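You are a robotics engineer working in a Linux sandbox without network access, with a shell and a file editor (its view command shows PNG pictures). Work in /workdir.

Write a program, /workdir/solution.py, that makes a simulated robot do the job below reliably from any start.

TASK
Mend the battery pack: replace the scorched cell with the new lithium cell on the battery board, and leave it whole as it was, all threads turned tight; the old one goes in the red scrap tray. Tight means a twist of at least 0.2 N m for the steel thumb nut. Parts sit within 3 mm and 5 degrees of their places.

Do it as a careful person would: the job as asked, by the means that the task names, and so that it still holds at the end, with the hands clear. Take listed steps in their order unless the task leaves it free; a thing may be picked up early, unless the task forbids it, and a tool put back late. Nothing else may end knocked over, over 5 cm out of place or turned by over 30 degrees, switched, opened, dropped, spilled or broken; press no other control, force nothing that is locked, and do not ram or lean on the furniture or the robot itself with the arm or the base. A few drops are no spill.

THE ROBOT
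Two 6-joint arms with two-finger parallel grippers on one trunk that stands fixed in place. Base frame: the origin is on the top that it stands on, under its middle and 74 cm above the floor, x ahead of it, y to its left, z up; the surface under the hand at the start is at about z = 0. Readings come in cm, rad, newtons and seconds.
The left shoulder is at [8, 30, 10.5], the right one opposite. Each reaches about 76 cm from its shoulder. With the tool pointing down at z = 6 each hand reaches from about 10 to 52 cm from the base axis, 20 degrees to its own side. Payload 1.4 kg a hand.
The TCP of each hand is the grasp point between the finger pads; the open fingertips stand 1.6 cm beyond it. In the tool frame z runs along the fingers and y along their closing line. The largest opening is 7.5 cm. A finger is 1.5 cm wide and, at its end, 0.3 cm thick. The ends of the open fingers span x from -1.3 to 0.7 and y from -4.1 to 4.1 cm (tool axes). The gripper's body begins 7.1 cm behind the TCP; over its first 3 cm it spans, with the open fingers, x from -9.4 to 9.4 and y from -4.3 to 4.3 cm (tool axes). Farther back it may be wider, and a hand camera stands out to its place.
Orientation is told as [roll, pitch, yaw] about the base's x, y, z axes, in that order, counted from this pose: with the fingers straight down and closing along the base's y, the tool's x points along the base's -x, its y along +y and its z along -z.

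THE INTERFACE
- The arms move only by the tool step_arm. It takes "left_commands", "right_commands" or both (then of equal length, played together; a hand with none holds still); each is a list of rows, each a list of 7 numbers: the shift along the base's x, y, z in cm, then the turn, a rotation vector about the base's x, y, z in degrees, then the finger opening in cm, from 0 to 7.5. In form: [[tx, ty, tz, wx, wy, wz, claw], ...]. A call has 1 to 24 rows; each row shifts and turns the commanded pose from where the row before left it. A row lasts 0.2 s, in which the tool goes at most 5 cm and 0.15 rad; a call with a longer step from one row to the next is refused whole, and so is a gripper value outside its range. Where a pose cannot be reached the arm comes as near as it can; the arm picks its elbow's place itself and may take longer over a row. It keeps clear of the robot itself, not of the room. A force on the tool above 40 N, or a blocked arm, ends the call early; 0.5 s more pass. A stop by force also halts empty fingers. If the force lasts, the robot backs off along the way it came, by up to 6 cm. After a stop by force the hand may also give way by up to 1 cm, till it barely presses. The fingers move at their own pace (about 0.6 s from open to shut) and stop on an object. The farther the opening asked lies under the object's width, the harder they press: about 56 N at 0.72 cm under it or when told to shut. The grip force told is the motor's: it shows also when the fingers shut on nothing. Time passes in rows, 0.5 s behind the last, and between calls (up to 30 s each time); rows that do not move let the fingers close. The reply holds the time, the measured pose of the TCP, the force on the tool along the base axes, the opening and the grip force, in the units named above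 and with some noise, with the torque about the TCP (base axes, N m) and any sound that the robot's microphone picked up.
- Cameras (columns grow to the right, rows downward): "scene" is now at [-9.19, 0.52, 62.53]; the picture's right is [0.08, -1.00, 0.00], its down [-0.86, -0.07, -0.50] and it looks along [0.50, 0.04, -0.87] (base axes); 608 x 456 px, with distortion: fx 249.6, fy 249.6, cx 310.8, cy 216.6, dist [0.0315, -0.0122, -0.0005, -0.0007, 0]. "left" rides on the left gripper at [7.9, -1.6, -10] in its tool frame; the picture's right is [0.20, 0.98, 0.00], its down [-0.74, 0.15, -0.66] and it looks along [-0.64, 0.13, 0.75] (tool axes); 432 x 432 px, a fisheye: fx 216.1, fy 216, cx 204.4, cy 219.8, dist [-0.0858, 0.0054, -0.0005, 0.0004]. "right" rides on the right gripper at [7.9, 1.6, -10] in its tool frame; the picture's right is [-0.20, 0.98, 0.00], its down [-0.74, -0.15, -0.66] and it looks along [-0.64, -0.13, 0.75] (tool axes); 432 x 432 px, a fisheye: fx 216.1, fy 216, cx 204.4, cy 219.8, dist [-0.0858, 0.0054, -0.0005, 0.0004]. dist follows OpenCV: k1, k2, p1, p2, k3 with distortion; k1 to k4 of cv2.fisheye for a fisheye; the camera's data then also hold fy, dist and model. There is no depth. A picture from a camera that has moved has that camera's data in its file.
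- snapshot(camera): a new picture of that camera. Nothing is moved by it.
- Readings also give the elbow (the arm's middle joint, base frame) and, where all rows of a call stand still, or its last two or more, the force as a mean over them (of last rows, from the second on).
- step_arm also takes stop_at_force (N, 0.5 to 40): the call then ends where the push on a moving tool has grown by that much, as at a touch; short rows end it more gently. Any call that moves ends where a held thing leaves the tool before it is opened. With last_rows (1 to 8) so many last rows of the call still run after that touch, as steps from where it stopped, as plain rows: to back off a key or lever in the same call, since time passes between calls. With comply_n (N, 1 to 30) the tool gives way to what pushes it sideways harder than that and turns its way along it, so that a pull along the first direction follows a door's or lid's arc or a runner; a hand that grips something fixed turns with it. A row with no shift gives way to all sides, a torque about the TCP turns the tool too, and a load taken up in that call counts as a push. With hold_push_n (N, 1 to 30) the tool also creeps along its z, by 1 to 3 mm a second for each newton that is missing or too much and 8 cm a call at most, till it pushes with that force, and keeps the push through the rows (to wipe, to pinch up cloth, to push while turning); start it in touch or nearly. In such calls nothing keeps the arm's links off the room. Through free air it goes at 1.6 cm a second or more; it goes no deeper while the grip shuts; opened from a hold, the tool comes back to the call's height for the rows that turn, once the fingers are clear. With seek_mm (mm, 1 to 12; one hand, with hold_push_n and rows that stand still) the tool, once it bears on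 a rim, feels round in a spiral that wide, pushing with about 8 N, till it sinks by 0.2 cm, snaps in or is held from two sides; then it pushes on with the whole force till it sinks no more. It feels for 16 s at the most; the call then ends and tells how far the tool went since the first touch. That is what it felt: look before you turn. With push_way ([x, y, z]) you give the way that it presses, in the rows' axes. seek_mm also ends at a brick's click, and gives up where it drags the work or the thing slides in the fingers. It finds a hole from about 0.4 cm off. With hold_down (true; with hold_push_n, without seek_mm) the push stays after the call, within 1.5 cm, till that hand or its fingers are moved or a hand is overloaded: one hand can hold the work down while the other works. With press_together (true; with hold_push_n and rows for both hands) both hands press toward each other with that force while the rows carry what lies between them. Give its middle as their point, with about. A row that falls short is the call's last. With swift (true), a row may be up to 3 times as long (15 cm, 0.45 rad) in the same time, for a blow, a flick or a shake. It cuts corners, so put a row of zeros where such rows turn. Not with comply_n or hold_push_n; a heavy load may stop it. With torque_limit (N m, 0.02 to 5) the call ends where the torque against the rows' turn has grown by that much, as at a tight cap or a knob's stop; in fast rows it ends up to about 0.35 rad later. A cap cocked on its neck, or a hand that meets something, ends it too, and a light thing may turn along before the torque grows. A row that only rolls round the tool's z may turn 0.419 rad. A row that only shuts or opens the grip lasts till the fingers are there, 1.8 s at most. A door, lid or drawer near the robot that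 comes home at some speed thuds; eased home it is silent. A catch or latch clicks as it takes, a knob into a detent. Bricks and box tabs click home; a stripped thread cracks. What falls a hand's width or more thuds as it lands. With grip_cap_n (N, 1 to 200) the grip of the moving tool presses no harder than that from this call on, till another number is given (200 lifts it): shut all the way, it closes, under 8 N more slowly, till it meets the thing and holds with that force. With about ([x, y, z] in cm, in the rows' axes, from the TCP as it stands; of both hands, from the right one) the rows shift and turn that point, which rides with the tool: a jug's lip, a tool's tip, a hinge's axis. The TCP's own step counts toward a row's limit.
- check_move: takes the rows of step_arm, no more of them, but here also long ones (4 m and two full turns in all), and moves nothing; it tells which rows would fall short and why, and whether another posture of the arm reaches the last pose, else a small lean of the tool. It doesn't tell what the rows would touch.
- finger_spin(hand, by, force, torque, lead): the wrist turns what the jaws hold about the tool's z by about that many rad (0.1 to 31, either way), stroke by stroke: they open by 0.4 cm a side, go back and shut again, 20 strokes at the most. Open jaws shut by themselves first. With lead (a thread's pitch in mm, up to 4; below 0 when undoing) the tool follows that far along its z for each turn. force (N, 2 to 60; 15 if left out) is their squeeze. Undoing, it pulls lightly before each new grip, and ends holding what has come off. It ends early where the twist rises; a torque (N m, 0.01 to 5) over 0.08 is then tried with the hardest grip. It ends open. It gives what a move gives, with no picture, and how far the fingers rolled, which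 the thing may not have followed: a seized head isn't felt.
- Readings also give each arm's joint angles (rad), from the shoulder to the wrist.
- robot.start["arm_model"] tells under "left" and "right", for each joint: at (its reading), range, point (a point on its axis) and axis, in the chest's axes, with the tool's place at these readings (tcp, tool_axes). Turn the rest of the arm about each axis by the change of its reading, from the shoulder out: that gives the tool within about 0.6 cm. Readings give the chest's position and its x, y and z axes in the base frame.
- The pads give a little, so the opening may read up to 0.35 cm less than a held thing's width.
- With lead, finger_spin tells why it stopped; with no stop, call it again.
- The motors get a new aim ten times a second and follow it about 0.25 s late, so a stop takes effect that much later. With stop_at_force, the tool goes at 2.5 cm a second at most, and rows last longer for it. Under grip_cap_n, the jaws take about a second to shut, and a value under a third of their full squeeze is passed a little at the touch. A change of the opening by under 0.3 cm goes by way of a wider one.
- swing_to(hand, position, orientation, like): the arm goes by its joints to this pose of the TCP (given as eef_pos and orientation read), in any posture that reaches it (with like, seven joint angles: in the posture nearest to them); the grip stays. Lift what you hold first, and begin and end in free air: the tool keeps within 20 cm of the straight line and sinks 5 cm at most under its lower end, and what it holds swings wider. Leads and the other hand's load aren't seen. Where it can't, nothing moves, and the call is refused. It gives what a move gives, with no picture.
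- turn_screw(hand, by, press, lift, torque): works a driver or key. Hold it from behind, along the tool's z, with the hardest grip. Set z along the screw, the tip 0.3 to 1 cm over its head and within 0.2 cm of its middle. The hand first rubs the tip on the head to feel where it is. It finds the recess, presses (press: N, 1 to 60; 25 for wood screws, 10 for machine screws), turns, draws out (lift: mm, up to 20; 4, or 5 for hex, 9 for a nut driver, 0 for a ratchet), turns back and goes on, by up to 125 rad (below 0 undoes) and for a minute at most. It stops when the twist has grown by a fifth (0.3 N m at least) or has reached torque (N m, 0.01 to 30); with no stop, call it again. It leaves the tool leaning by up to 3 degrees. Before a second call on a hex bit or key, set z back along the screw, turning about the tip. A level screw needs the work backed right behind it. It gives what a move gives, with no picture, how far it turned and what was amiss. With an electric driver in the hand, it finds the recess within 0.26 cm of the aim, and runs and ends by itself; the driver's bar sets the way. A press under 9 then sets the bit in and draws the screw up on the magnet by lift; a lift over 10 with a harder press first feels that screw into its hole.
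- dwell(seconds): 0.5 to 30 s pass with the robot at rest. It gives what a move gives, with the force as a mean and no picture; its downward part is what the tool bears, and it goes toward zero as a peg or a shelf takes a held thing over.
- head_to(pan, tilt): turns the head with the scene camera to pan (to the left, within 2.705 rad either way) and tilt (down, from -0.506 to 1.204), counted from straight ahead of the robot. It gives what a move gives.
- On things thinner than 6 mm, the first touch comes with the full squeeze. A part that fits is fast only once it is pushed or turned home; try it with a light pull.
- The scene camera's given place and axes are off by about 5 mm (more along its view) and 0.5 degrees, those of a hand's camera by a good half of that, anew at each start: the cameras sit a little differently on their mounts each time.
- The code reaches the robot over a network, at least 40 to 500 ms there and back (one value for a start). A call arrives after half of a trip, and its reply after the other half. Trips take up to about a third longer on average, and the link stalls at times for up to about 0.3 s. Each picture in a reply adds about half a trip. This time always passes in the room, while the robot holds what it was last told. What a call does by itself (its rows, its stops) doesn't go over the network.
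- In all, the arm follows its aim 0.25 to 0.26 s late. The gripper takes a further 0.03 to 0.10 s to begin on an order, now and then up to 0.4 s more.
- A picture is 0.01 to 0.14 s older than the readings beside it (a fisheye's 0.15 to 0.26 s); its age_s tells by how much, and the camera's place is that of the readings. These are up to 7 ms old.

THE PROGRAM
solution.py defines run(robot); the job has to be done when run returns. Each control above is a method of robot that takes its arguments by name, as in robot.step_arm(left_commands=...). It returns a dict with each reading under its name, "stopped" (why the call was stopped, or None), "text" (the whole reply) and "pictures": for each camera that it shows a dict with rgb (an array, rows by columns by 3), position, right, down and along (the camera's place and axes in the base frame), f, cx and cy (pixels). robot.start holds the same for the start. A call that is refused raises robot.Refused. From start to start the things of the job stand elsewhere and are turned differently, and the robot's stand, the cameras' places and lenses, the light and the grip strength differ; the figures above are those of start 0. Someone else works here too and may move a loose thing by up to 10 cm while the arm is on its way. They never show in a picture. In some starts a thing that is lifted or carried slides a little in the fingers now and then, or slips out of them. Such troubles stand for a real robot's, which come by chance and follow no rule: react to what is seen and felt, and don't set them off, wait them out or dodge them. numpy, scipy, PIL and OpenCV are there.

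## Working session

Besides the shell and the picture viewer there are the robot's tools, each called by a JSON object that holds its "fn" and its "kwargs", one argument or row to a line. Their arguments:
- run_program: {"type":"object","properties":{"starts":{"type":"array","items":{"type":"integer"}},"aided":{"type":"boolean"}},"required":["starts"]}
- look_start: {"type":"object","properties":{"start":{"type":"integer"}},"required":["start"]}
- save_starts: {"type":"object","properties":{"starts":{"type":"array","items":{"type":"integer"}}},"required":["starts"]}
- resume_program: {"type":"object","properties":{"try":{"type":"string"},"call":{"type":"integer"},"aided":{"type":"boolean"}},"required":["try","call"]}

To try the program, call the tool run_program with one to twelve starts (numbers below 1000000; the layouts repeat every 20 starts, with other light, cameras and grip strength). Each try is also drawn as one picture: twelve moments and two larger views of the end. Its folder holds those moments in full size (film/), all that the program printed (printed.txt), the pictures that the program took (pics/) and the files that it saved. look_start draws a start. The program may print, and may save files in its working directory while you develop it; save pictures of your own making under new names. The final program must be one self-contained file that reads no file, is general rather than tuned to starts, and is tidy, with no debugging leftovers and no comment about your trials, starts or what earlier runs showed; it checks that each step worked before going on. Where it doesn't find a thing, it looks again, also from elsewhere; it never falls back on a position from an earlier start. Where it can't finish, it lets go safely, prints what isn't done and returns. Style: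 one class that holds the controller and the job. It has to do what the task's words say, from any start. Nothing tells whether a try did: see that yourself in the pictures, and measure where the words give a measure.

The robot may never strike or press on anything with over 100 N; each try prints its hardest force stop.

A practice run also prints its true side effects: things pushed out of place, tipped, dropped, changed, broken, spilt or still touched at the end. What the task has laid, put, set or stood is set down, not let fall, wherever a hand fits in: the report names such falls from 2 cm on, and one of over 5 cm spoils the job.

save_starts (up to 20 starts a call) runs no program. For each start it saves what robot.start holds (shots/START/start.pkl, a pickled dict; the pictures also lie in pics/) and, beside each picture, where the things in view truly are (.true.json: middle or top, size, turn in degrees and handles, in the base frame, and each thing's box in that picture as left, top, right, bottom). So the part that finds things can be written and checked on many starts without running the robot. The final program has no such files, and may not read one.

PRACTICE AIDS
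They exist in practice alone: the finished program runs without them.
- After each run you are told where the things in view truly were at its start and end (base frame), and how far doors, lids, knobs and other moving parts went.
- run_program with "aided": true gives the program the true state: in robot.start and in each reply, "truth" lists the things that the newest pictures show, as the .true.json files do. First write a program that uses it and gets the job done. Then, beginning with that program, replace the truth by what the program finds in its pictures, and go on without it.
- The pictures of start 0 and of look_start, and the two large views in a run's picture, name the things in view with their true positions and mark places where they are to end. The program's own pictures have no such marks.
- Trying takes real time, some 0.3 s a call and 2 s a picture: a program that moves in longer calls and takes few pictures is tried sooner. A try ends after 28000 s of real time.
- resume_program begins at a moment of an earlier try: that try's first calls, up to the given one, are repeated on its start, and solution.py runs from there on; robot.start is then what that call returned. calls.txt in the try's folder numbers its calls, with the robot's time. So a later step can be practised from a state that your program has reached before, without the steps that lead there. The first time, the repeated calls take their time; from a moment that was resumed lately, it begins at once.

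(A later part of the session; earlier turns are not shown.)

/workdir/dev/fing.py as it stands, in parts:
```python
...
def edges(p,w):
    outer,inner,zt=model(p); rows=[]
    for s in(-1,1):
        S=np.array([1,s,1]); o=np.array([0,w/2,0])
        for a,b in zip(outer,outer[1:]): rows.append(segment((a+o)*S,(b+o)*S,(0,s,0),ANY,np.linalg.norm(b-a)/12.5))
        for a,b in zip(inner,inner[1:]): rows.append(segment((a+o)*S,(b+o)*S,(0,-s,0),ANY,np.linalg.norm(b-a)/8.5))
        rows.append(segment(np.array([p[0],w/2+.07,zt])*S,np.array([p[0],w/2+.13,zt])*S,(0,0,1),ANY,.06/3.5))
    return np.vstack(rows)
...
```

```bash
cd /workdir; cat > dev/core.py <<'EOF'
from types import SimpleNamespace as Record

import cv2
import numpy as np
from numpy.linalg import inv, norm
from scipy.spatial.transform import Rotation
from scipy.special import expit

# Lengths are in cm. The board frame has its origin on the desk under the middle of the pack,
# x away from the robot and y along the row of cells. A pose is a 4 x 4 matrix.
MAT_TOP = 1.0
MAT = ((-12, -36, 0), (18, 36, MAT_TOP))
PLATE = ((-4.2, -9.5, 1), (4.2, 9.5, 1.55))
BASE = ((-1.56, -8, 1.6), (1.56, 8, 2.15))
SOCKETS = ((-1.5, -5.1, 2.2), (1.5, 5.1, 3.4))
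PLUG = ((-3.35, -6.77, 1.55), (-1.85, -5.23, 2.4))
STAND = ((-2.63, -26.62, 1), (.63, -17.38, 2.6))
RESTS = (((6.5, -16, 1), (11.5, -15, 2)), ((6.5, -25, 1), (11.5, -24, 2)))
POST_Y, POST_RADIUS, POST_TOP, STUD_TOP = 6.8, .5, 8.7, 10.5
SLOT_Y, SLOT_FLOOR = (3.6, 1.2, -1.2, -3.6), 2.2
CELL_RADIUS, CELL_LENGTH = .9, 6.5
NUT_RADIUS, NUT_HEIGHT = 1.3, 1.4
BAR_HALF = np.array([1.3, 8.2, .5])

# Outline of one finger in the tool frame, with y counted from its pad.
FINGER_TIP = 1.65
FINGER_OUTER = ((.58, .385, 1.29), (.66, .755, -1.18), (.71, 1.627, -3.41))
FINGER_INNER = ((-1.2, .1, 1.29), (-2.13, .1, .09), (-3.09, .1, -1.41), (-4.41, .1, -3.41))
TOOL_DOWN = np.diag([-1., 1., -1.])
JOINTS = [0, 1, 3, 4, 5, 6]
PLAY = np.array([.008, .017, .016, .010, .013, .013])    # joint lag from friction, rad
LEVER = np.array([33., 30., 33., 19., 17., 8.])          # tool travel for a joint's rad

# Colour classes that lie on the inner side of an edge.
ANY, BLUE, NOT_BLUE, ORANGE, YELLOW, DARK, RED, GREEN, WRAP = range(9)


def pose(R=None, p=(0, 0, 0)):
    T = np.eye(4)
    if R is not None:
        T[:3, :3] = R[:3, :3]
    T[:3, 3] = p
    return T


def shift(x=0., y=0., z=0.):
    return pose(p=(x, y, z))


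def turn(v):
    return cv2.Rodrigues(np.array(v, float))[0]


def rotvec(R):
    return Rotation.from_matrix(R[:3, :3]).as_rotvec()


def apply(T, points):
    return np.asarray(points, float) @ T[:3, :3].T + T[:3, 3]


def unit(v):
    return v / (norm(v, axis=-1, keepdims=True) + 1e-12)


def gap(A, B):
    """The shift and the turn that lead from pose B to pose A."""
    return np.r_[A[:3, 3] - B[:3, 3], rotvec(A[:3, :3] @ B[:3, :3].T)]


def moved(T, step):
    return pose(turn(step[3:]) @ T[:3, :3], T[:3, 3] + step[:3])


def tool_pose(p, yaw=0., lean=0.):
    """Fingers down at p, turned by yaw and leant about their closing line."""
    return pose(turn([0, 0, yaw]) @ turn([0, -lean, 0]) @ TOOL_DOWN, p)


def camera_pose(pic):
    u, _, vt = np.linalg.svd(np.array([pic['right'], pic['down'], pic['along']]).T)
    return pose(u @ vt, pic['position'])


def project(pic, points):
    x, y, z = np.moveaxis(points, -1, 0)
    k = pic['dist']
    if pic['model'] == 'fisheye':
        r = np.hypot(x, y) + 1e-12
        angle = np.minimum(np.arctan2(r, z), 1.8)
        scale = angle * np.polyval([*k[3::-1], 1], angle ** 2) / r
        u, v = x * scale, y * scale
    else:
        a, b = x / np.maximum(z, 1e-3), y / np.maximum(z, 1e-3)
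        r2 = np.minimum(a * a + b * b, 3)
        scale = 1 + r2 * (k[0] + r2 * (k[1] + r2 * k[4]))
        u = a * scale + 2 * k[2] * a * b + k[3] * (r2 + 2 * a * a)
        v = b * scale + 2 * k[3] * a * b + k[2] * (r2 + 2 * b * b)
    return np.stack([pic['f'] * u + pic['cx'], pic['fy'] * v + pic['cy']], -1)


def sample(image, pixels):
    flat = np.clip(pixels, -9, 9999).reshape(-1, 2).astype(np.float32)
    grid = np.pad(flat, ((0, 256 - len(flat) % 256), (0, 0))).reshape(-1, 256, 2)
    values = cv2.remap(image, grid, None, cv2.INTER_LINEAR).reshape(-1, *image.shape[2:])
    return values[:len(flat)].reshape(pixels.shape[:-1] + image.shape[2:])


# An outline is an array with one row for each point: place, tangent, outward way, colour class.
def line(a, b, outward, colour, step):
    a, b = np.asarray(a, float), np.asarray(b, float)
    n = max(1, int(norm(b - a) / step))
    points = a + (np.arange(n)[:, None] + .5) / n * (b - a)
    return np.hstack([points, np.tile([*unit(b - a), *outward, colour], (n, 1))])


def arc(radius, z, colour, n, middle=0., span=2 * np.pi, y=0.):
    angle = middle + span * ((np.arange(n) + .5) / n - .5)
    c, s, zero = np.cos(angle), np.sin(angle), np.zeros(n)
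    return np.stack([radius * c, y + radius * s, zero + z, -s, c, zero, c, s, zero, zero + colour], 1)


def box_outline(box, eye, colour, step):
    """The silhouette of a box from eye or, with no eye, the rim of its top."""
    low, high = np.array(box, float)
    rows = []
    for i, j, k in ((0, 1, 2), (1, 0, 2), (2, 0, 1)):
        for sj, sk in ((-1, -1), (-1, 1), (1, -1), (1, 1)):
            outward = np.zeros(3)
            outward[j], outward[k] = sj, sk
            a = np.where(outward > 0, high, low)
            b = a.copy()
            a[i], b[i] = low[i] + .15, high[i] - .15
            if eye is None:
                wanted, outward[2] = i != 2 and sk > 0, 0
            else:
                wanted = (sj * (eye[j] - a[j]) > 0) != (sk * (eye[k] - a[k]) > 0)
            if wanted and b[i] > a[i]:
                rows.append(line(a, b, outward, colour, step))
    return np.vstack(rows)


def hidden(points, eye, box, margin=.12):
    """Which points lie behind the box as seen from eye."""
    way = eye - points + 1e-9
    a, b = (np.array(box[0]) - margin - points) / way, (np.array(box[1]) + margin - points) / way
    near, far = np.minimum(a, b).max(-1), np.maximum(a, b).min(-1)
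    return (near < far) & (near > 0) & (near < 1)


class Trouble(Exception):
    """A step that did not work out."""


class Core:
    def __init__(self, robot):
        self.robot = robot
        self.board = None
        self.hands = [self.make_hand(name) for name in ('left', 'right')]
        self.things = {}
        self.take(robot.start)

    # ---------------------------------------------------------------- pictures

    def make_view(self, pic, T):
        """Colour maps of a picture, balanced on the mat. T leads from the board to the camera."""
        rgb = pic['rgb'].astype(np.float32)
        log = np.log(cv2.GaussianBlur(rgb, (0, 0), .8) + 6)
        free = np.zeros(rgb.shape[:2], np.float32)
        free[3:-3, 3:-3] = 1
        if pic['model'] == 'fisheye':
            rows, columns = np.indices(free.shape)
            free *= np.hypot(columns - pic['cx'], rows - pic['cy']) < .97 * pic['f']
        grid = project(pic, apply(T, [(x, y, MAT_TOP) for x in range(-10, 17, 2) for y in range(-34, 35, 2)]))
        tones = sample(log, grid)[sample(free, grid) > .9]
        if len(tones) < 10:
            tones = log[free > 0]
        tones = tones[tones[:, 1] >= np.percentile(tones[:, 1], 30)]
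        blueness = tones[:, 2] - tones[:, 0]
        mat = np.median(tones[blueness >= np.median(blueness)], 0)
        r, g, b = np.moveaxis(log - mat, 2, 0)
        blue = expit((.17 - np.hypot(b - r, 1.5 * (b - g))) / .03) * expit((g + .75) / .1)
        red = expit((r - g - .8) / .1) * expit((b - g + .3) / .08)
        green = expit((g - r - .2) / .06) * expit((g - b - .15) / .05)
        maps = {BLUE: blue, NOT_BLUE: 1 - blue, RED: red, GREEN: green, WRAP: np.maximum(red, green),
                ORANGE: expit((r - b - .85) / .08) * expit((r - g - .48) / .05),
                YELLOW: expit((g - b - .55) / .08) * expit((.45 - r + g) / .05),
                DARK: expit((-g - .4) / .1)}
        balanced = cv2.GaussianBlur(rgb, (0, 0), .6) * (100 / np.exp(mat))
        return Record(pic=pic, T=T, rgb=balanced, maps=maps, free=free, lens=free, log=log - mat)

    def find_edges(self, view, T, outline, reach, free):
        """For each point of an outline the nearest fitting edge in the picture, within reach pixels."""
        points = outline[:, :3]
        at = project(view.pic, apply(T, points))
        along = unit(project(view.pic, apply(T, points + .02 * outline[:, 3:6])) - at)
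        outward = project(view.pic, apply(T, points + .02 * outline[:, 6:9])) - at
        across = along[:, ::-1] * [1, -1]
        across *= np.sign((outward * across).sum(1))[:, None]
        steps = np.arange(-reach - 2, reach + 2.1, .5)
        scan = at[:, None] + steps[:, None] * across[:, None]
        colour = sum(sample(view.rgb, scan + d * along[:, None]) for d in (-1, 0, 1)) / 3
        slope = norm(colour[:, 5:-3] - colour[:, 3:-5], axis=2)
        fitting = np.ones_like(slope)
        for kind in set(outline[:, 9].astype(int)) - {ANY}:
            member = sample(view.maps[kind], scan[outline[:, 9] == kind])
            fitting[outline[:, 9] == kind] = member[:, :-8] - member[:, 8:]
        peak = np.zeros(slope.shape, bool)
        peak[:, 1:-1] = (slope[:, 1:-1] >= slope[:, :-2]) & (slope[:, 1:-1] > slope[:, 2:])
        score = fitting * np.sqrt(slope) / (1 + (steps[4:-4] / reach) ** 2 / 2)
        score *= peak & (fitting > .3) & (slope > 3)
        i, j = np.arange(len(points)), np.clip(score.argmax(1), 1, score.shape[1] - 2)
        a, b, c = slope[i, j - 1], slope[i, j], slope[i, j + 1]
        offset = steps[4:-4][j] + np.clip(.25 * (a - c) / (a - 2 * b + c - 1e-6), -.25, .25)
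        seen = sample(free, at) > .9
        return at + offset[:, None] * across, across, seen & (score.max(1) > 0), seen

    def align(self, view, guess, outline, spread, reaches, pivot=(0, 0, 0), free=None):
        """Fits the pose (body to camera) of a body with this outline(eye) to the picture's edges.

        spread says how far the body may lie from the guess: three shifts, three turns about pivot."""
        spread, pivot = np.array(spread, float), np.array(pivot, float)
        loose = np.flatnonzero(spread)
        x = np.zeros(6)

        def placed(x):
            R = turn(x[3:])
            return guess @ pose(R, x[:3] + pivot - R @ pivot)

        def miss(x):
            return ((project(view.pic, apply(placed(x), rows[found, :3])) - hit[found]) * across[found]).sum(1)

        for reach in reaches:
            rows = outline(inv(placed(x))[:3, 3])
            hit, across, found, seen = self.find_edges(view, placed(x), rows, reach,
                                                       view.free if free is None else free)
            for scale in (reach / 2, reach / 3, reach / 5, reach / 5):
                e = miss(x)
                J = np.stack([(miss(x + 1e-4 * np.eye(6)[k]) - e) / 1e-4 for k in loose], 1)
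                weight = 1 / (1 + (e / scale) ** 2) / (2 * scale) ** 2
                H = J.T @ (J * weight[:, None]) + np.diag(spread[loose] ** -2)
                x[loose] -= np.linalg.solve(H, J.T @ (weight * e) + x[loose] / spread[loose] ** 2)
        e, doubt = miss(x), np.zeros(6)
        doubt[loose] = np.sqrt(np.diag(inv(H)))
        good = int((abs(e) < .8).sum())
        return Record(T=placed(x), x=x, doubt=doubt, good=good, share=good / max(1, seen.sum()),
                      e=e, hit=hit[found], allrows=rows[seen])

    def board_outline(self, eye):
        base = box_outline(BASE, eye, ORANGE, .4)
        rows = np.vstack([box_outline(MAT, None, BLUE, 1.), box_outline(PLATE, None, NOT_BLUE, .5),
                          base[(abs(base[:, 1]) > 5.3) | (base[:, 2] < BASE[0][2] + .01)],
                          box_outline(PLUG, eye, YELLOW, .3)]
                         + [box_outline(box, eye, NOT_BLUE, .5) for box in (STAND, *RESTS)])
        solids = [(np.eye(4), box) for box in (SOCKETS, PLUG, ((-.9, -4.5, 3), (.9, 4.5, POST_TOP)))]
        solids += [(shift(y=y), ((-.5, -.5, 2.4), (.5, .5, STUD_TOP))) for y in (POST_Y, -POST_Y)]
        solids += [(thing.T, thing.box) for thing in self.things.values() if thing.T is not None]
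        for T, box in solids:
            rows = rows[~hidden(apply(inv(T), rows[:, :3]), apply(inv(T), eye), box)]
        return rows

    def finger_outline(self, width):
        rows = []
        for side in (-1, 1):
            for corners, outward, step in ((FINGER_OUTER, side, .2), (FINGER_INNER, -side, .25)):
                corners = (np.array(corners) + [0, width / 2, 0]) * [1, side, 1]
                rows += [line(a, b, (0, outward, 0), ANY, step) for a, b in zip(corners, corners[1:])]
            a, b = np.array([(.58, width / 2 + y, FINGER_TIP) for y in (.14, .22)]) * [1, side, 1]
            rows.append(line(a, b, (0, 0, 1), ANY, .02))
        return np.vstack(rows)

    def mask_gripper(self, view, hand):
        """Takes the hand's own fingers and body out of the picture's free area."""
        mask = np.zeros(view.free.shape, np.uint8)
        finger = np.array([(.6, 0, FINGER_TIP), (.6, .33, FINGER_TIP), (-1, 0, FINGER_TIP), (-1, .33, FINGER_TIP),
                           *FINGER_OUTER, *FINGER_INNER, (.8, 0, -6.5), (.8, 2.7, -5), (.8, 2.7, -7), (-6, 0, -7)])
        parts = [(part + [0, hand.width / 2, 0]) * [1, side, 1]
                 for part in (finger[[0, 1, 2, 3, 4, 5, 7, 8, 9]], finger[[5, 6, 8, 9, 10, 11, 12, 13, 14]])
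                 for side in (-1, 1)]
        parts += [np.array([(x, y + dy, z) for x in (-5, 1) for dy in (0, 2.5) for z in (-5.3, -14)])
                  for y in (-5, -2.5, 0, 2.5)]
        for part in parts:
            pixels = project(view.pic, apply(hand.mount, part))
            cv2.fillConvexPoly(mask, cv2.convexHull(np.round(pixels).astype(np.int32)), 1)
        view.free = view.lens * (1 - cv2.dilate(mask, np.ones((7, 7), np.uint8)))

    def board_score(self, view, poses):
        """How well the mat's blue agrees with each of these board-to-camera poses."""
        rim = np.vstack([box_outline(MAT, None, 1, 1.5), box_outline(PLATE, None, -1, .8),
                         box_outline(STAND, None, -1, .8)])
        points = np.vstack([rim[:, :3] - .9 * rim[:, 6:9], rim[:, :3] + .9 * rim[:, 6:9]])
        blue = cv2.GaussianBlur(view.maps[BLUE], (0, 0), 1.5)
        pixels = project(view.pic, np.einsum('nij,kj->nki', poses[:, :3, :3], points) + poses[:, None, :3, 3])
        inner, outer = np.split(sample(blue, pixels), 2, axis=1)
        seen = np.minimum(*np.split(sample(view.free, pixels), 2, axis=1))
        return ((inner - outer) * seen * rim[:, 9]).sum(1)

    def find_board(self, pic):
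        """The board's pose in the base frame from a picture of the scene camera, or None."""
        eye = inv(camera_pose(pic))
        view = self.make_view(pic, eye @ shift(30, 0))
        best = np.array([32., 0., 0.])
        for span, step in (((16, 24, .3), (1.5, 1.5, .1)), ((1.5, 1.5, .08), (.5, .5, .02))):
            grid = np.stack(np.meshgrid(*[np.arange(-a, a + 1e-6, b) for a, b in zip(span, step)]), -1)
            grid = best + grid.reshape(-1, 3)
            poses = np.array([eye @ pose(turn([0, 0, yaw]), (x, y, 0)) for x, y, yaw in grid])
            pick = self.board_score(view, poses).argmax()
            best = grid[pick]
        view = self.make_view(pic, poses[pick])
        fit = self.align(view, view.T, self.board_outline, [2, 2, 1, .015, .015, .1], (5, 3, 2, 1.5))
        self.debug('board', view, fit)
        if fit.good < 90 or fit.share < .35:
            return None
        found = inv(eye) @ fit.T
        return pose(turn([0, 0, rotvec(found)[2]]), [*found[:2, 3], 0])

    def look(self, hand):
        """Takes a picture with the hand's camera and learns from it where the hand truly is."""
        pic = self.robot.snapshot(camera=hand.name)['pictures'][hand.name]
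        view = self.make_view(pic, hand.mount @ inv(self.where(hand)))
        self.mask_gripper(view, hand)
        self.carry(hand)
        tcp = self.where(hand)[:3, 3]
        fit = None
        if hand.sights:
            fit = self.align(view, view.T, self.board_outline, [1] * 3 + [.04] * 3, (7, 4, 2, 1.5), tcp)
        if fit is None or fit.share < .6:
            steps = np.radians(np.arange(-8, 8.1, 1.6))
            poses = np.array([view.T @ shift(*tcp) @ pose(turn([a, b, c])) @ shift(*-tcp)
                              for a in steps for b in steps for c in steps])
            best = poses[self.board_score(view, poses).argmax()]
            fit = self.align(view, best, self.board_outline, [1.5] * 3 + [.06] * 3, (12, 8, 5, 3, 2, 1.5), tcp)
        view.located = fit.good >= 80 and fit.share >= .5 and fit.doubt[:3].max() < .25
        self.debug('look', view, fit, hand)
        if view.located:
            view.T = fit.T
            self.learn(hand, inv(fit.T) @ hand.mount)
        return view

    def debug(self, *a):
        pass

    def carry(self, hand):
        if hand.load is not None:
            hand.load.T = self.where(hand) @ hand.grip

    def calibrate(self, hand):
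        """Finds how the camera sits on the hand from the open fingers in its picture."""
        view = self.look(hand)
        fit = self.align(view, hand.mount, lambda eye: self.finger_outline(hand.width), [.4] * 3 + [.005] * 3,
                         (12, 7, 4, 2, 1.5), inv(hand.mount)[:3, 3], view.lens)
        self.debug('fingers', view, fit, hand)
        if not view.located or fit.share < .7:
            return False
        hand.mount, hand.sights = fit.T, []
        self.learn(hand, inv(view.T) @ hand.mount)
        return True

    # ---------------------------------------------------------------- the arms

    def make_hand(self, name):
        start = self.robot.start
        model = start['arm_model'][name]
        chest = pose(np.array(start['chest axes']).T, start['chest position'])
        hand = Record(name=name, zero=np.array(model['at'])[JOINTS], limits=np.array(model['range'])[JOINTS],
                      points=apply(chest, model['point'])[JOINTS],
                      axes=unit(np.array(model['axis'])[JOINTS] @ chest[:3, :3].T),
                      tool=chest @ pose(turn(rotvec(np.array(model['tool_axes']).T)), model['tcp']),
                      errors=np.zeros(9), rest=np.zeros(6), sights=[], slack=np.zeros(6), load=None, grip=None,
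                      claw=7.5)
        hand.q = hand.home = hand.zero.copy()
        hand.mount = inv(camera_pose(start['pictures'][name])) @ self.read_pose(start, name)
        return hand

    def read_pose(self, reply, name):
        R = Rotation.from_euler('xyz', reply[name + '_orientation']).as_matrix()
        return pose(R @ TOOL_DOWN, reply[name + '_eef_pos'])

    def chain(self, hand, q):
        """The tool's pose in the base frame at these joint angles, and its Jacobian."""
        T, axes, points = np.eye(4), [], []
        for axis, point, angle in zip(hand.axes, hand.points, q - hand.zero):
            axes.append(T[:3, :3] @ axis)
            points.append(apply(T, point))
            R = turn(axis * angle)
            T = T @ pose(R, point - R @ point)
        T = T @ hand.tool
        return T, np.hstack([np.cross(axes, T[:3, 3] - points), axes]).T

    def model(self, hand, q, exact=True):
        """The tool's true pose in the board frame at these joint readings, and its Jacobian."""
        T, J = self.chain(hand, q + hand.errors[:6])
        to_board = inv(self.board)
        T = shift(*hand.errors[6:]) @ to_board @ T
        if exact and hand.sights:
            T = moved(T, hand.rest / (1 + (norm(q - hand.sights[-1][0]) / .6) ** 2))
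        return T, np.kron(np.eye(2), to_board[:3, :3]) @ J

    def where(self, hand):
        return self.model(hand, hand.q)[0]

    def learn(self, hand, true):
        """Fits the joints' offsets and the arm's place to all sights; the rest belongs to the last one."""
        hand.sights.append((hand.q.copy(), true))
        weight = 1 / np.array([.15] * 3 + [.008] * 3)
        prior = 1 / np.array([.035] * 6 + [1., 1., .3])
        for _ in range(2):
            A, b = [np.diag(prior)], [-prior * hand.errors]
            for q, seen in hand.sights:
                T, J = self.model(hand, q, exact=False)
                A.append(np.hstack([J, np.eye(6)[:, :3]]) * weight[:, None])
                b.append(gap(seen, T) * weight)
            hand.errors = hand.errors + np.linalg.lstsq(np.vstack(A), np.concatenate(b), rcond=None)[0]
        hand.rest = gap(true, self.model(hand, hand.q, exact=False)[0])
        self.carry(hand)

    def solve(self, hand, goal, q=None, margin=.03):
        """Joint readings that bring the tool to the goal's place, and as near to its turn as they can."""
        low, high = hand.limits[:, 0] + margin, hand.limits[:, 1] - margin
        q = np.clip(hand.q if q is None else q, low, high)
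        weight = np.array([1., 1., 1., 2., 2., 2.])
        for _ in range(40):
            T, J = self.model(hand, q)
            A, e = J * weight[:, None], gap(goal, T) * weight
            loose = np.ones(6, bool)
            for _ in range(3):
                step = np.zeros(6)
                step[loose] = np.linalg.solve(A[:, loose].T @ A[:, loose] + .02 * np.eye(loose.sum()),
                                              A[:, loose].T @ e)
                stuck = ((q >= high) & (step > 0)) | ((q <= low) & (step < 0))
                if not stuck.any():
                    break
                loose &= ~stuck
            q = np.clip(q + step * min(1, .4 / (abs(step).max() + 1e-9)), low, high)
            if abs(step).max() < 1e-4:
                break
        return q

    def take(self, reply):
        """Keeps the readings of a reply."""
        for hand in self.hands:
            if hand.name + '_eef_pos' in reply:
                read = self.read_pose(reply, hand.name)
                q = np.array(reply[hand.name + '_joint angles'])[JOINTS]
                T, J = self.chain(hand, q)
                hand.q = q + np.linalg.lstsq(J, gap(read, T), rcond=1e-4)[0]
                hand.width = reply[hand.name + '_gripper_width']
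                hand.squeeze = reply[hand.name + '_grip_force']
                hand.force = np.array(reply[hand.name + '_contact_force'])
                hand.moment = np.array(reply[hand.name + '_moment'])
        return reply

    def play(self, hand, aims, claw=None, still=1, **options):
        """Sends the motors through these joint aims, one row each."""
        if claw is not None:
            hand.claw = claw
        poses = [self.chain(hand, q)[0] for q in [hand.q + hand.slack, *aims]]
        rows = []
        for a, b in zip(poses, poses[1:]):
            step = gap(b, a)
            n = int(max(norm(step[:3]) / 4.5, norm(step[3:]) / .145)) + 1
            rows += [[*(step[:3] / n).tolist(), *np.degrees(step[3:] / n).tolist(), hand.claw]] * n
        rows += [[0.] * 6 + [hand.claw]] * still
        last = aims[-1] if len(aims) else hand.q + hand.slack
        for first in range(0, len(rows), 24):
            reply = self.take(self.robot.step_arm(**{hand.name + '_commands': rows[first:first + 24]}, **options))
            reply['short'] = 'out of reach' in reply['text']
            if reply['stopped'] or reply['short']:
                hand.slack = np.zeros(6)
                break
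        else:
            hand.slack = last - hand.q
        return reply

    def lead(self, hand, path, least=.03):
        """Aims for a path of joint angles, each ahead by the lag that friction will cause."""
        aims, slack, before = [], hand.slack.copy(), hand.q
        for q in path:
            way = np.sign(q - before) * (abs(q - before) * LEVER > least)
            slack = np.where(way == 0, slack, way * np.clip(way * slack, PLAY, 1.6 * PLAY))
            aims.append(np.clip(q + slack, hand.limits[:, 0] + .008, hand.limits[:, 1] - .008))
            before = np.where(way == 0, before, q)
        return aims

    def path(self, hand, goal, pace=3., start=None):
        """Joint angles along the straight line to the goal, pace cm apart."""
        start = hand.q if start is None else start
        end = self.solve(hand, goal, start)
        a, b = self.model(hand, start)[0], self.model(hand, end)[0]
        step = gap(b, a)
        n = int(max(norm(step[:3]) / pace, norm(step[3:]) / .12, abs(end - start).max() / .15)) + 1
        path = []
        for s in np.arange(1, n) / n:
            q = start + s * (end - start)
            path.append(self.solve(hand, pose(self.model(hand, q)[0], a[:3, 3] + s * step[:3]), q))
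        return path + [end]

    def move(self, hand, *goals, pace=3., claw=None, still=1, **options):
        """Moves through free air along straight lines through the goals."""
        path = []
        for goal in goals:
            path += self.path(hand, goal, pace, path[-1] if path else None)
        before = path[max(0, len(path) - 3)] if len(path) > 2 else hand.q
        reply = self.play(hand, self.lead(hand, path), claw, still, **options)
        if not (reply['stopped'] or reply['short']):
            went = hand.q - before
            hand.slack = np.where(abs(went) > PLAY, np.sign(went) * PLAY, hand.slack)
        return reply

    def settle(self, hand, goal, within=.08, tries=5):
        """Creeps up to the goal by the readings; returns how far off the tool is left."""
        end = self.solve(hand, goal)
        goal = self.model(hand, end)[0]
        for n in range(tries + 1):
            off = gap(goal, self.where(hand))
            self.debug('settle', hand, off, end)
            if n == tries or max(norm(off[:3]), 8 * norm(off[3:])) < within:
                return norm(off[:3])
            before, want = hand.q, end - hand.q
            way = np.sign(want) * (abs(want) * LEVER > .4 * within)
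            slack = way * np.maximum(way * hand.slack, .85 * PLAY)
            aim = np.where(way == 0, hand.q + hand.slack, end + slack)
            self.play(hand, [np.clip(aim, hand.limits[:, 0] + .008, hand.limits[:, 1] - .008)], still=0)
EOF
cat > dev/dbg.py <<'EOF'
import pickle,time,os,numpy as np,cv2
np.set_printoptions(suppress=True,linewidth=220,precision=2)
def draw(M,view,fits,scale=3,crop=None):
    im = view.pic['rgb'][:, :, ::-1]
    im = (255 * (im / 255.) ** .7).astype(np.uint8)
    im = cv2.resize(im, None, fx=scale, fy=scale, interpolation=cv2.INTER_CUBIC)
    for f in fits:
        for u in M.project(view.pic, M.apply(f.T, f.allrows[:, :3])):
            cv2.circle(im, tuple(np.round((u + .5) * scale - .5).astype(int).tolist()), 1, (0, 255, 255), -1)
        for u, e in zip(f.hit, f.e):
            cv2.circle(im, tuple(np.round((u + .5) * scale - .5).astype(int).tolist()), 1, (0, 255, 0) if abs(e) < .8 else (0, 0, 255), -1)
    if view.pic['model'] == 'fisheye': im = im[::-1, ::-1]
    if crop: im = im[crop[1] * scale:crop[3] * scale, crop[0] * scale:crop[2] * scale]
    return np.ascontiguousarray(im)
class Spy:
    """logs every call"""
    def __init__(s,robot):
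        s.r=robot; s.start=robot.start; s.Refused=robot.Refused; s.n=0; s.last=robot.start; s.truth=robot.start.get('truth'); s.t0=time.time()
    def __getattr__(s,name):
        def f(**k):
            r=getattr(s.r,name)(**k); s.n+=1
            if r.get('truth'): s.truth=r['truth']
            if 'clock' in r: s.last=r
            known=('clock','left_','right_','chest','head pan','taken')
            extra=[l for l in r['text'].split('\n') if not l.startswith(known) and 'joints allow' not in l]
            opts={a:b for a,b in k.items() if 'commands' not in a}
            if name not in('step_arm','snapshot') or opts and name!='snapshot' or extra or r['stopped']:
                h=k.get('hand') or ('left' if 'left_commands' in k else 'right')
                print('   #%d %s %s | %s | %s | w %s g %s F %s M %s t %s'%(s.n,name,opts,r['stopped'],' / '.join(extra),r.get(h+'_gripper_width'),r.get(h+'_grip_force'),r.get(h+'_contact_force'),r.get(h+'_moment'),r.get('clock')))
            return r
        return f
def fmt(M,T):
    R=T[:3,:3]@M.TOOL_DOWN
    return '%s tilt %s yaw %.1f'%(T[:3,3],np.degrees(R[:2,2]),np.degrees(np.arctan2(R[1,0],R[0,0])))
def fmto(T):
    R=T[:3,:3]
    return '%s tilt %s yaw %.1f'%(T[:3,3],np.degrees(R[:2,2]),np.degrees(np.arctan2(R[1,0],R[0,0])))
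EOF
cat > dev/tb.py <<'EOF'
import sys,json; sys.path.insert(0,'/workdir/dev')
import core as M; from core import *; from dbg import *
class D(Core):
    def debug(s,k,view,fit,hand=None):
        s.out.append('%s %d %.2f %s'%(k,fit.good,fit.share,fit.doubt[:3].max().round(2)))
        if k=='look': s.out.append('%s %s'%(fit.x[:3],np.degrees(fit.x[3:])))
        s.ims.append(draw(M,view,[fit],1))
for s in range(20):
    st=pickle.load(open(f'/workdir/shots/{s}/start.pkl','rb'))
    rb=Record(start=st,snapshot=lambda camera:st)
    c=D(rb); c.out=[]; c.ims=[]
    tr=[t for t in json.load(open(f'/workdir/shots/{s}/pics/000_scene.true.json'))['things'] if t['name']=='cell holder'][0]['centre']
    t=time.time(); c.board=c.find_board(st['pictures']['scene'])
    r=[c.calibrate(h) for h in c.hands]
    print(s,c.board[:2,3]-tr[:2],np.degrees(rotvec(c.board))[2].round(1),r,' | '.join(c.out),round(time.time()-t,1))
EOF
python3 dev/tb.py
```

```text
0 [-0.07 -0.1 ] -0.1 [True, True] board 398 0.90 0.04 | look 100 0.95 0.06 | [-0.06  0.24 -0.84] [-3.52 -1.45 -1.83] | fingers 97 0.99 0.06 | look 141 0.83 0.04 | [ 0.21 -0.2  -0.36] [1.48 0.47 1.36] | fingers 95 0.97 0.06 1.2
1 [ 0.54 -0.04] -0.2 [False, True] board 371 0.84 0.05 | look 60 1.00 1.23 | [ 0.13 -0.44  0.03] [-1.42  0.2  -0.74] | fingers 81 0.83 0.06 | look 121 0.81 0.05 | [-0.38 -0.21 -0.5 ] [ 2.06 -0.1   1.07] | fingers 87 0.89 0.06 1.0
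2 [-0.5   0.04] 0.1 [True, True] board 367 0.83 0.03 | look 103 1.00 0.06 | [ 0.53 -0.29 -0.2 ] [-0.85  0.66 -1.86] | fingers 89 0.91 0.06 | look 147 0.85 0.03 | [ 0.6  -0.14 -0.29] [1.75 1.31 0.97] | fingers 93 0.95 0.06 1.1
3 [ 0.48 -0.76] 0.2 [False, True] board 344 0.79 0.05 | look 46 1.00 1.23 | [-0.51  0.62 -0.55] [-5.21 -2.41 -2.56] | fingers 89 0.91 0.06 | look 212 0.95 0.04 | [-0.36  0.7   0.03] [-1.5  -0.18 -0.01] | fingers 92 0.94 0.06 1.0
4 [-0.15  0.39] -0.0 [False, True] board 383 0.86 0.04 | look 79 0.98 0.06 | [-0.28 -0.32 -0.23] [-0.65 -0.84 -0.17] | fingers 93 0.95 0.06 | look 136 0.81 0.04 | [-0.18 -0.56 -0.19] [ 3.15 -0.92  2.38] | fingers 98 1.00 0.06 1.1
5 [-0.18 -0.18] -0.1 [False, True] board 369 0.83 0.04 | look 55 1.00 1.26 | [-0.3  -0.1  -0.24] [-2.39  0.46 -0.85] | fingers 96 0.98 0.06 | look 174 0.78 0.03 | [0.35 0.46 0.01] [0.59 0.13 1.55] | fingers 98 1.00 0.06 1.0
6 [-0.14  1.04] 0.5 [True, True] board 382 0.86 0.04 | look 91 0.92 0.06 | [ 0.35 -0.72 -1.03] [ 1.94 -1.39  0.83] | fingers 91 0.93 0.06 | look 149 0.86 0.04 | [-0.5  -1.19 -0.26] [ 3.84 -1.12  1.39] | fingers 98 1.00 0.06 1.1
7 [0.84 0.12] 0.2 [False, True] board 362 0.82 0.03 | look 73 1.00 0.07 | [-0.54  0.1  -0.4 ] [-1.94 -2.04 -1.94] | fingers 85 0.87 0.06 | look 171 0.89 0.03 | [-0.66  0.07 -0.03] [ 0.58 -2.22  0.28] | fingers 98 1.00 0.06 1.0
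8 [-0.18  0.11] 0.2 [False, True] board 358 0.81 0.05 | look 56 1.00 1.23 | [ 0.04 -0.25  0.05] [-0.56 -0.09 -0.71] | fingers 94 0.96 0.06 | look 185 0.81 0.03 | [ 0.1  -0.41 -0.14] [1.9  0.03 1.86] | fingers 97 0.99 0.06 1.1
9 [-0.22 -0.16] -0.1 [False, True] board 371 0.84 0.05 | look 65 1.00 0.08 | [ 0.46  0.01 -0.51] [-2.43  1.54 -0.84] | fingers 97 0.99 0.06 | look 112 0.88 0.08 | [-0.    0.21 -0.01] [1.58 1.83 0.95] | fingers 98 1.00 0.06 1.0
10 [0.24 1.62] 0.3 [False, True] board 387 0.87 0.04 | look 65 1.00 0.14 | [-0.4  -1.35 -0.48] [ 4.47 -2.77  2.36] | fingers 91 0.93 0.06 | look 145 0.87 0.04 | [-0.75 -1.77  0.1 ] [ 5.8  -1.25 -0.07] | fingers 96 0.98 0.06 1.1
11 [-0.82 -0.13] -0.3 [False, True] board 332 0.75 0.04 | look 47 1.00 1.27 | [-0.28  0.01 -0.17] [-2.48 -1.1  -1.31] | fingers 92 0.94 0.06 | look 203 0.93 0.04 | [ 0.79 -0.16 -0.11] [1.29 3.76 0.09] | fingers 93 0.95 0.06 1.0
12 [0.5  0.28] 0.2 [False, True] board 346 0.78 0.04 | look 54 1.00 1.21 | [ 0.06 -0.54  0.06] [-0.01 -0.14 -0.28] | fingers 97 0.99 0.06 | look 188 0.82 0.03 | [-0.88 -0.27  0.16] [ 0.49 -1.83 -0.02] | fingers 97 0.99 0.06 1.0
13 [-0.26 -0.45] -0.1 [False, True] board 374 0.84 0.04 | look 52 1.00 1.34 | [-0.13  0.75 -0.14] [-5.12  0.32 -2.09] | fingers 88 0.90 0.06 | look 170 0.87 0.04 | [ 0.51  0.45 -0.65] [-0.55  3.78 -1.1 ] | fingers 94 0.96 0.06 1.1
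14 [1.1  0.62] 0.3 [False, True] board 380 0.86 0.04 | look 55 1.00 1.22 | [ 0.15 -0.64  0.17] [-0.12 -0.33 -0.65] | fingers 98 1.00 0.06 | look 172 0.80 0.03 | [-1.32 -0.84  0.17] [ 1.8  -3.36  0.29] | fingers 95 0.97 0.06 1.0
15 [-0.11 -0.03] 0.0 [True, True] board 404 0.91 0.04 | look 88 0.99 0.06 | [ 0.02 -0.02  0.33] [-1.63 -0.69 -2.33] | fingers 97 0.99 0.06 | look 137 0.82 0.03 | [ 0.2  -0.26 -0.17] [ 2.18 -0.75  2.28] | fingers 97 0.99 0.06 1.1
16 [0.25 0.29] 0.3 [False, True] board 350 0.80 0.05 | look 43 1.00 1.26 | [-0.03 -0.13  0.01] [-1.52 -0.88 -1.99] | fingers 97 0.99 0.06 | look 165 0.86 0.04 | [-0.31 -0.21  0.36] [1.8  0.46 0.75] | fingers 85 0.87 0.06 1.0
17 [-0.02  0.35] 0.1 [False, True] board 389 0.88 0.04 | look 55 1.00 1.25 | [-0.14 -0.47 -0.11] [-0.53  0.25  0.47] | fingers 94 0.96 0.06 | look 187 0.82 0.03 | [ 0.18 -0.37 -0.32] [1.8  1.09 0.98] | fingers 98 1.00 0.06 1.1
18 [ 0.45 -0.15] -0.2 [False, True] board 395 0.89 0.05 | look 58 1.00 1.16 | [ 0.11 -0.37 -0.1 ] [ 0.16 -0.3  -0.71] | fingers 95 0.97 0.06 | look 104 0.92 0.08 | [-0.71  0.44 -0.25] [-0.44 -0.98 -0.19] | fingers 97 0.99 0.06 1.0
19 [ 0.73 -0.42] -0.3 [False, True] board 380 0.86 0.04 | look 52 1.00 1.29 | [-0.11  0.49 -0.12] [-4.4   0.29 -2.58] | fingers 95 0.97 0.06 | look 136 0.82 0.05 | [-1.04  0.2   0.26] [ 0.23 -3.49  1.13] | fingers 84 0.86 0.07 1.1
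```

```bash
cd /workdir; cat > dev/dev.py <<'EOF'
import sys; sys.path.insert(0,'/workdir/dev')
from dbg import *
def wrap(M,Base):
    class D(Base):
        quiet=False
        def __init__(s,robot):
            s.k=0; s.views=[]
            super().__init__(Spy(robot))
        def debug(s,k,*a):
            if k=='settle':
                hand,off,end=a
                if not s.quiet: print('     settle',off[:3],np.degrees(off[3:]),'dq',np.round(1000*(end-hand.q)),'slack',np.round(1000*hand.slack))
                return
            view,fit=a[:2]
            s.k+=1
            if k=='look':
                hand=a[2]
                print(' look',s.k,hand.name,fit.good,round(fit.share,2),'doubt',fit.doubt[:3].max().round(3),'off',fit.x[:3],np.degrees(fit.x[3:]),'TCP',fmt(M,M.inv(fit.T)@hand.mount),'w',hand.width)
                s.views.append(dict(k=s.k,pic=view.pic,T=fit.T,hand=hand.name,mount=hand.mount,width=hand.width,q=hand.q,truth=s.robot.truth,n=s.robot.n,grip=hand.grip,load=getattr(hand.load,'name',None)))
            else: print(' ',k,s.k,fit.good,round(fit.share,2),fit.x[:3],np.degrees(fit.x[3:]),'doubt',fit.doubt[:3],np.degrees(fit.doubt[3:]))
            cv2.imwrite('d%03d_%s.jpg'%(s.k,k.replace(' ','_')),draw(M,view,[fit],2),[cv2.IMWRITE_JPEG_QUALITY,90])
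        def tr(s,*names):
            for t in s.robot.truth or []:
                if any(n in t['name'] for n in names): print('      truth',t['name'],np.array(t['centre'])-s.H,t['yaw'],t['tilt'])
        def save(s):
            pickle.dump(s.views,open('views.pkl','wb')); print('real time',round(time.time()-s.robot.t0))
        def dump(s,name):
            d={k:v for k,v in s.__dict__.items() if k not in('robot','views')}
            pickle.dump(d,open('state_%s.pkl'%name,'wb')); print('STATE',name,'at call',s.robot.n)
        @classmethod
        def load(cls,robot,path):
            s=cls.__new__(cls); s.__dict__.update(pickle.load(open(path,'rb'))); s.robot=Spy(robot); s.views=[]; s.take(robot.start); return s
    return D
EOF
cat > solution.py <<'EOF'
import sys; sys.path.insert(0,'/workdir/dev')
import core as M
from core import *
from dev import *
def run(robot):
    c=wrap(M,Core)(robot)
    try: go(c)
    finally: c.save()
def go(c):
    robot=c.robot
    c.H=np.r_[[t for t in robot.truth if t['name']=='cell holder'][0]['centre'][:2],0]
    c.board=c.find_board(robot.start['pictures']['scene'])
    c.things['bar']=Record(name='bar',T=shift(0,0,9.2),box=(-BAR_HALF,BAR_HALF))
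    h=c.hands[1]
    c.move(h,tool_pose((0,-20,14)),still=2); print(c.calibrate(h))
    yaw=np.radians(20)
    g=tool_pose((0,-6.8,14),yaw); c.move(h,g,claw=4.2,still=2); c.look(h); c.settle(h,g); c.look(h)
    g=tool_pose((0,-6.8,9.7+FINGER_TIP+.2),yaw); c.move(h,g,pace=1); c.settle(h,g); c.look(h); c.settle(h,g); c.look(h)
    c.play(h,[h.q],still=0); print(fmt(M,c.where(h)),h.q)
    c.play(h,[],claw=0,still=3); print(fmt(M,c.where(h)),h.width,h.squeeze); c.look(h); c.tr('nut')
    c.dump('a')
    for i in range(3):
        t=time.time()
        r=c.take(robot.finger_spin(hand='right',by=-6.28,force=40,lead=-.8)); print(fmt(M,c.where(h)),h.q,time.time()-t); c.look(h); c.tr('nut')
EOF
cat > show.sh <<'EOF'
#!/bin/bash
d=$(ls -d /workdir/runs/* | tail -1); [ -n "$1" ] && d=$(ls -d /workdir/runs/$1*); echo $d; cut -c1-${W:-260} $d/printed.txt
EOF
chmod +x show.sh
```

```text
(no output)
```

{"fn": "run_program", "kwargs": {
  "starts": [0],
  "aided": true
}}

```text
start 0: the program ran to its end; ended at 72 s after 27 calls; force stops 0; side effects: none; picture: runs/005_start0/film.png
truly, at the start (base frame, cm): lithium cell middle [32.0, 5.6, 5.5], turned -90.0 degrees; lithium cell middle [32.0, 3.2, 5.5], turned -90.0 degrees; lithium cell middle [36.6, -10.3, 4.3], turned -96.0 degrees; lithium cell middle [32.0, -1.6, 5.5], turned -90.0 degrees; contact bar middle [32.0, 2.0, 9.2], turned -90.0 degrees; steel thumb nut middle [32.0, 8.8, 10.4], turned -90.0 degrees; steel thumb nut middle [32.0, -4.8, 10.4], turned -90.0 degrees; scorched cell middle [32.0, 0.8, 5.5], turned -90.0 degrees; scrap top [33.0, 26.0, 1.4], turned -90.0 degrees; red scrap tray middle [33.0, 26.0, 2.4], turned -90.0 degrees; cell holder middle [32.0, 2.0, 5.8],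 turned -90.0 degrees; battery board middle [35.0, 2.0, 1.3], turned -90.0 degrees; battery leaflet middle [65.9, -2.0, 13.3], turned -92.0 degrees
truly, at the end (base frame, cm): lithium cell middle [31.9, 5.6, 5.5], turned -90.0 degrees; lithium cell middle [31.9, 3.3, 5.5], turned -90.0 degrees; lithium cell middle [36.6, -10.3, 4.3], turned -96.0 degrees; lithium cell middle [31.9, -1.5, 5.5], turned -90.0 degrees; contact bar middle [31.8, 2.1, 9.2], turned -91.0 degrees; steel thumb nut middle [31.9, 8.9, 10.4], turned -90.0 degrees; steel thumb nut middle [31.8, -4.7, 10.5], turned 13.0 degrees; scorched cell middle [31.9, 0.9, 5.5], turned -90.0 degrees; scrap top [33.0, 26.0, 1.4], turned -90.0 degrees; cell holder middle [31.9, 2.1, 5.8], turned -90.0 degrees; battery board middle [35.0, 2.0, 1.3], turned -90.0 degrees; red scrap tray middle [33.0, 26.0, 2.4], turned -90.0 degrees; battery leaflet middle [65.9, -2.0, 13.3], turned -92.0 degrees
1.  0. -2.] slack [ 11. -11.  16.   7.  -7.   7.]
     settle [ 0.04  0.17 -0.11] [ 0.24 -0.26  0.28] dq [  3.  -0.   4. -10.  -0.  -2.] slack [14. 14. 19. -1. -7.  7.]
 look 7 right 318 0.93 doubt 0.017 off [-0.04  0.08  0.08] [-0.07 -0.03  0.2 ] TCP [ 0.   -7.04 11.58] tilt [0.3  0.17] yaw 19.5 w 4.19
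[ 0.06 -7.22 11.57] tilt [0.42 0.32] yaw 19.2 [0.69 0.53 1.19 1.46 1.52 0.38]
[ 0.01 -7.1  11.56] tilt [ 0.67 -0.08] yaw 19.1 2.53 56.4
 look 8 right 312 0.92 doubt 0.017 off [ 0.18 -0.21  0.03] [-0.05 -0.24 -0.23] TCP [-0.17 -6.89 11.53] tilt [ 0.92 -0.13] yaw 19.3 w 2.53
      truth steel thumb nut [-0.1  6.8 10.4] -90.0 0
      truth steel thumb nut [ 0.  -6.8 10.4] -90.0 0
STATE a at call 21
   #22 finger_spin {'hand': 'right', 'by': -6.28, 'force': 40, 'lead': -0.8} | the grip shut on nothing | fingers rolled: -2.094 / strokes: 2 / stopped: the grip shut on nothing | w 0.01 g 16.9 F [0.6, 0.4, 0.1] M [-0.01, 0.0, 0.01] t 66.7
[ 1.64 -8.38 10.07] tilt [-0.88  3.71] yaw -34.0 [0.59 0.45 1.37 1.38 1.59 1.22] 50.59441900253296
 look 9 right 172 0.88 doubt 0.026 off [-0.19  0.3  -0.08] [-0.18 -0.9   0.36] TCP [ 1.83 -8.68 10.14] tilt [0.04 3.53] yaw -34.3 w 0.01
      truth steel thumb nut [-0.1  6.9 10.4] -90.0 0
      truth steel thumb nut [-0.2 -6.7 10.5] 13.0 0
   #24 finger_spin {'hand': 'right', 'by': -6.28, 'force': 40, 'lead': -0.8} | the jaws are shut, and hold nothing | fingers rolled: 0.0 / strokes: 0 / stopped: the jaws are shut, and hold nothing | w 0.01 g 16.9 F [1.1, 0.7, 0.2] M [-0.03, -0.02, -0.02] t 69.0
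[ 1.81 -8.69 10.13] tilt [0.08 3.5 ] yaw -34.3 [0.59 0.45 1.37 1.38 1.59 1.22] 1.4552364349365234
 look 10 right 172 0.88 doubt 0.026 off [-0.02 -0.    0.  ] [ 0.03 -0.01  0.01] TCP [ 1.83 -8.68 10.13] tilt [0.1  3.53] yaw -34.3 w 0.01
      truth steel thumb nut [-0.1  6.9 10.4] -90.0 0
      truth steel thumb nut [-0.2 -6.7 10.5] 13.0 0
   #26 finger_spin {'hand': 'right', 'by': -6.28, 'force': 40, 'lead': -0.8} | the jaws are shut, and hold nothing | fingers rolled: 0.0 / strokes: 0 / stopped: the jaws are shut, and hold nothing | w 0.01 g 16.8 F [1.8, 0.9, 0.8] M [-0.03, -0.02, 0.01] t 71.4
[ 1.82 -8.68 10.12] tilt [0.1  3.53] yaw -34.3 [0.59 0.45 1.37 1.38 1.59 1.22] 1.7011690139770508
 look 11 right 169 0.86 doubt 0.026 off [0.01 0.01 0.01] [-0.   -0.01  0.01] TCP [ 1.81 -8.69 10.11] tilt [0.11 3.53] yaw -34.3 w 0.01
      truth steel thumb nut [-0.1  6.9 10.4] -90.0 0
      truth steel thumb nut [-0.2 -6.7 10.5] 13.0 0
real time 85
```

```bash
cd /workdir; W=500 ./show.sh | head -32
```

```text
/workdir/runs/005_start0
  board 1 398 0.9 [ 0.43 -0.1  -0.41] [-0.25 -0.04 -0.07] doubt [0.03 0.02 0.04] [0.08 0.12 0.07]
 look 2 right 299 0.94 doubt 0.024 off [ 0.15 -0.32 -0.21] [ 1.07 -0.7   1.53] TCP [ -0.26 -19.65  13.98] tilt [-2.09  1.19] yaw 2.0 w 7.49
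  fingers 3 96 0.98 [-0.1  -0.27  0.23] [0.23 0.03 0.01] doubt [0.03 0.06 0.05] [0.16 0.2  0.22]
True
 look 4 right 324 0.93 doubt 0.02 off [-0.24  0.02  0.15] [0.6  0.25 0.16] TCP [ 0.15 -6.71 14.05] tilt [-2.04 -0.94] yaw 19.8 w 4.19
     settle [-0.15 -0.09 -0.06] [0.32 0.7  0.18] dq [ -4.  -3.   8.   0. -12.  -7.] slack [  8.  17. -16.  10. -13. -18.]
     settle [-0.16  0.03 -0.03] [-0.2  -0.03  0.34] dq [ 5. -3.  5. -1.  3. -1.] slack [ -2. -17.  19.   9. -10. -19.]
     settle [-0.    0.04 -0.  ] [-0.01 -0.22  0.05] dq [ 2. -2.  2. -3.  3.  1.] slack [  9. -19.  21.   6.  14. -17.]
 look 5 right 329 0.94 doubt 0.02 off [ 0.07 -0.05  0.03] [-0.02 -0.07 -0.13] TCP [-0.07 -6.79 13.97] tilt [-1.05 -1.31] yaw 20.0 w 4.19
     settle [0.03 0.09 0.1 ] [-0.02 -0.21 -0.25] dq [ 2.  1. -6.  3.  3.  6.] slack [ 11.  18.  16. -10.  16. -11.]
     settle [0.   0.09 0.14] [ 0.35 -0.08 -0.02] dq [ 0. -2. -3.  0. -4.  0.] slack [ 11.  16. -17.   9.  13.  11.]
     settle [ 0.   -0.01 -0.12] [ 0.03 -0.06  0.15] dq [ 0. -2.  7. -7.  0. -3.] slack [ 11. -16.  -9.   2. -11.   8.]
     settle [0.05 0.03 0.01] [-0.04 -0.2   0.27] dq [ 1.  1. -2. -1.  3. -3.] slack [ 12. -15.  12.  -9.  -8.   8.]
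 look 6 right 319 0.94 doubt 0.017 off [-0.06  0.   -0.14] [ 0.05  0.28 -0.15] TCP [ 0.01 -6.83 11.68] tilt [-0.08  0.  ] yaw 19.9 w 4.19
     settle [-0.01  0.03 -0.13] [0.   0.08 0.12] dq [ 1.  1.  3. -4. -1. -1.] slack [ 12. -15.  12.  -9.  -8.   8.]
     settle [0.08 0.06 0.02] [ 0.2  -0.15  0.11] dq [-0.  0. -2. -3. -1. -2.] slack [ 11.  15.  12. -12.  -8.   7.]
     settle [0.09 0.01 0.02] [ 0.2  -0.15 -0.  ] dq [-2. -1.  0. -3. -1. -2.] slack [ 10.  13. -13. -16.  -8.   8.]
     settle [-0.29  0.04 -0.15] [-0.3   0.41  0.52] dq [ 6.  1.  6.  2. -1. -3.] slack [ -1. -14.  -7. -14.  -8.   6.]
     settle [-0.11  0.1  -0.15] [-0.15  0.15  0.35] dq [ 4.  3.  2. -1.  0. -2.] slack [ 11. -11.  16.   7.  -7.   7.]
     settle [ 0.04  0.17 -0.11] [ 0.24 -0.26  0.28] dq [  3.  -0.   4. -10.  -0.  -2.] slack [14. 14. 19. -1. -7.  7.]
 look 7 right 318 0.93 doubt 0.017 off [-0.04  0.08  0.08] [-0.07 -0.03  0.2 ] TCP [ 0.   -7.04 11.58] tilt [0.3  0.17] yaw 19.5 w 4.19
[ 0.06 -7.22 11.57] tilt [0.42 0.32] yaw 19.2 [0.69 0.53 1.19 1.46 1.52 0.38]
[ 0.01 -7.1  11.56] tilt [ 0.67 -0.08] yaw 19.1 2.53 56.4
 look 8 right 312 0.92 doubt 0.017 off [ 0.18 -0.21  0.03] [-0.05 -0.24 -0.23] TCP [-0.17 -6.89 11.53] tilt [ 0.92 -0.13] yaw 19.3 w 2.53
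      truth steel thumb nut [-0.1  6.8 10.4] -90.0 0
      truth steel thumb nut [ 0.  -6.8 10.4] -90.0 0
STATE a at call 21
   #22 finger_spin {'hand': 'right', 'by': -6.28, 'force': 40, 'lead': -0.8} | the grip shut on nothing | fingers rolled: -2.094 / strokes: 2 / stopped: the grip shut on nothing | w 0.01 g 16.9 F [0.6, 0.4, 0.1] M [-0.01, 0.0, 0.01] t 66.7
[ 1.64 -8.38 10.07] tilt [-0.88  3.71] yaw -34.0 [0.59 0.45 1.37 1.38 1.59 1.22] 50.59441900253296
 look 9 right 172 0.88 doubt 0.026 off [-0.19  0.3  -0.08] [-0.18 -0.9   0.36] TCP [ 1.83 -8.68 10.14] tilt [0.04 3.53] yaw -34.3 w 0.01
      truth steel thumb nut [-0.1  6.9 10.4] -90.0 0
```

```bash
cd /workdir; ls runs/005_start0/film; tail -9 runs/005_start0/calls.txt; python3 - <<'EOF'
import cv2,glob,numpy as np
fs=sorted(glob.glob('runs/005_start0/film/*'))
ims=[cv2.resize(cv2.imread(f)[110:230,270:400],None,fx=3,fy=3,interpolation=cv2.INTER_CUBIC) for f in fs[:12]]
a=np.vstack([np.hstack(ims[i:i+4]) for i in (4,8)])
b=np.hstack([cv2.resize(cv2.imread(f'runs/005_start0/{n}_look.jpg')[300:700,250:640],None,fx=2,fy=2) for n in('d008','d009')])
cv2.imwrite('v/m.png',np.vstack([a,b]))
EOF
```

```text
00_0s.png
01_0s.png
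02_5s.png
03_5s.png
04_10s.png
05_10s.png
06_15s.png
07_15s.png
08_67s.png
09_67s.png
10_72s.png
11_72s.png
19 16.5 s step_arm
20 17.9 s step_arm
21 18.0 s snapshot
22 66.7 s finger_spin
23 66.8 s snapshot
24 69.0 s finger_spin
25 69.2 s snapshot
26 71.4 s finger_spin
27 71.5 s snapshot
```

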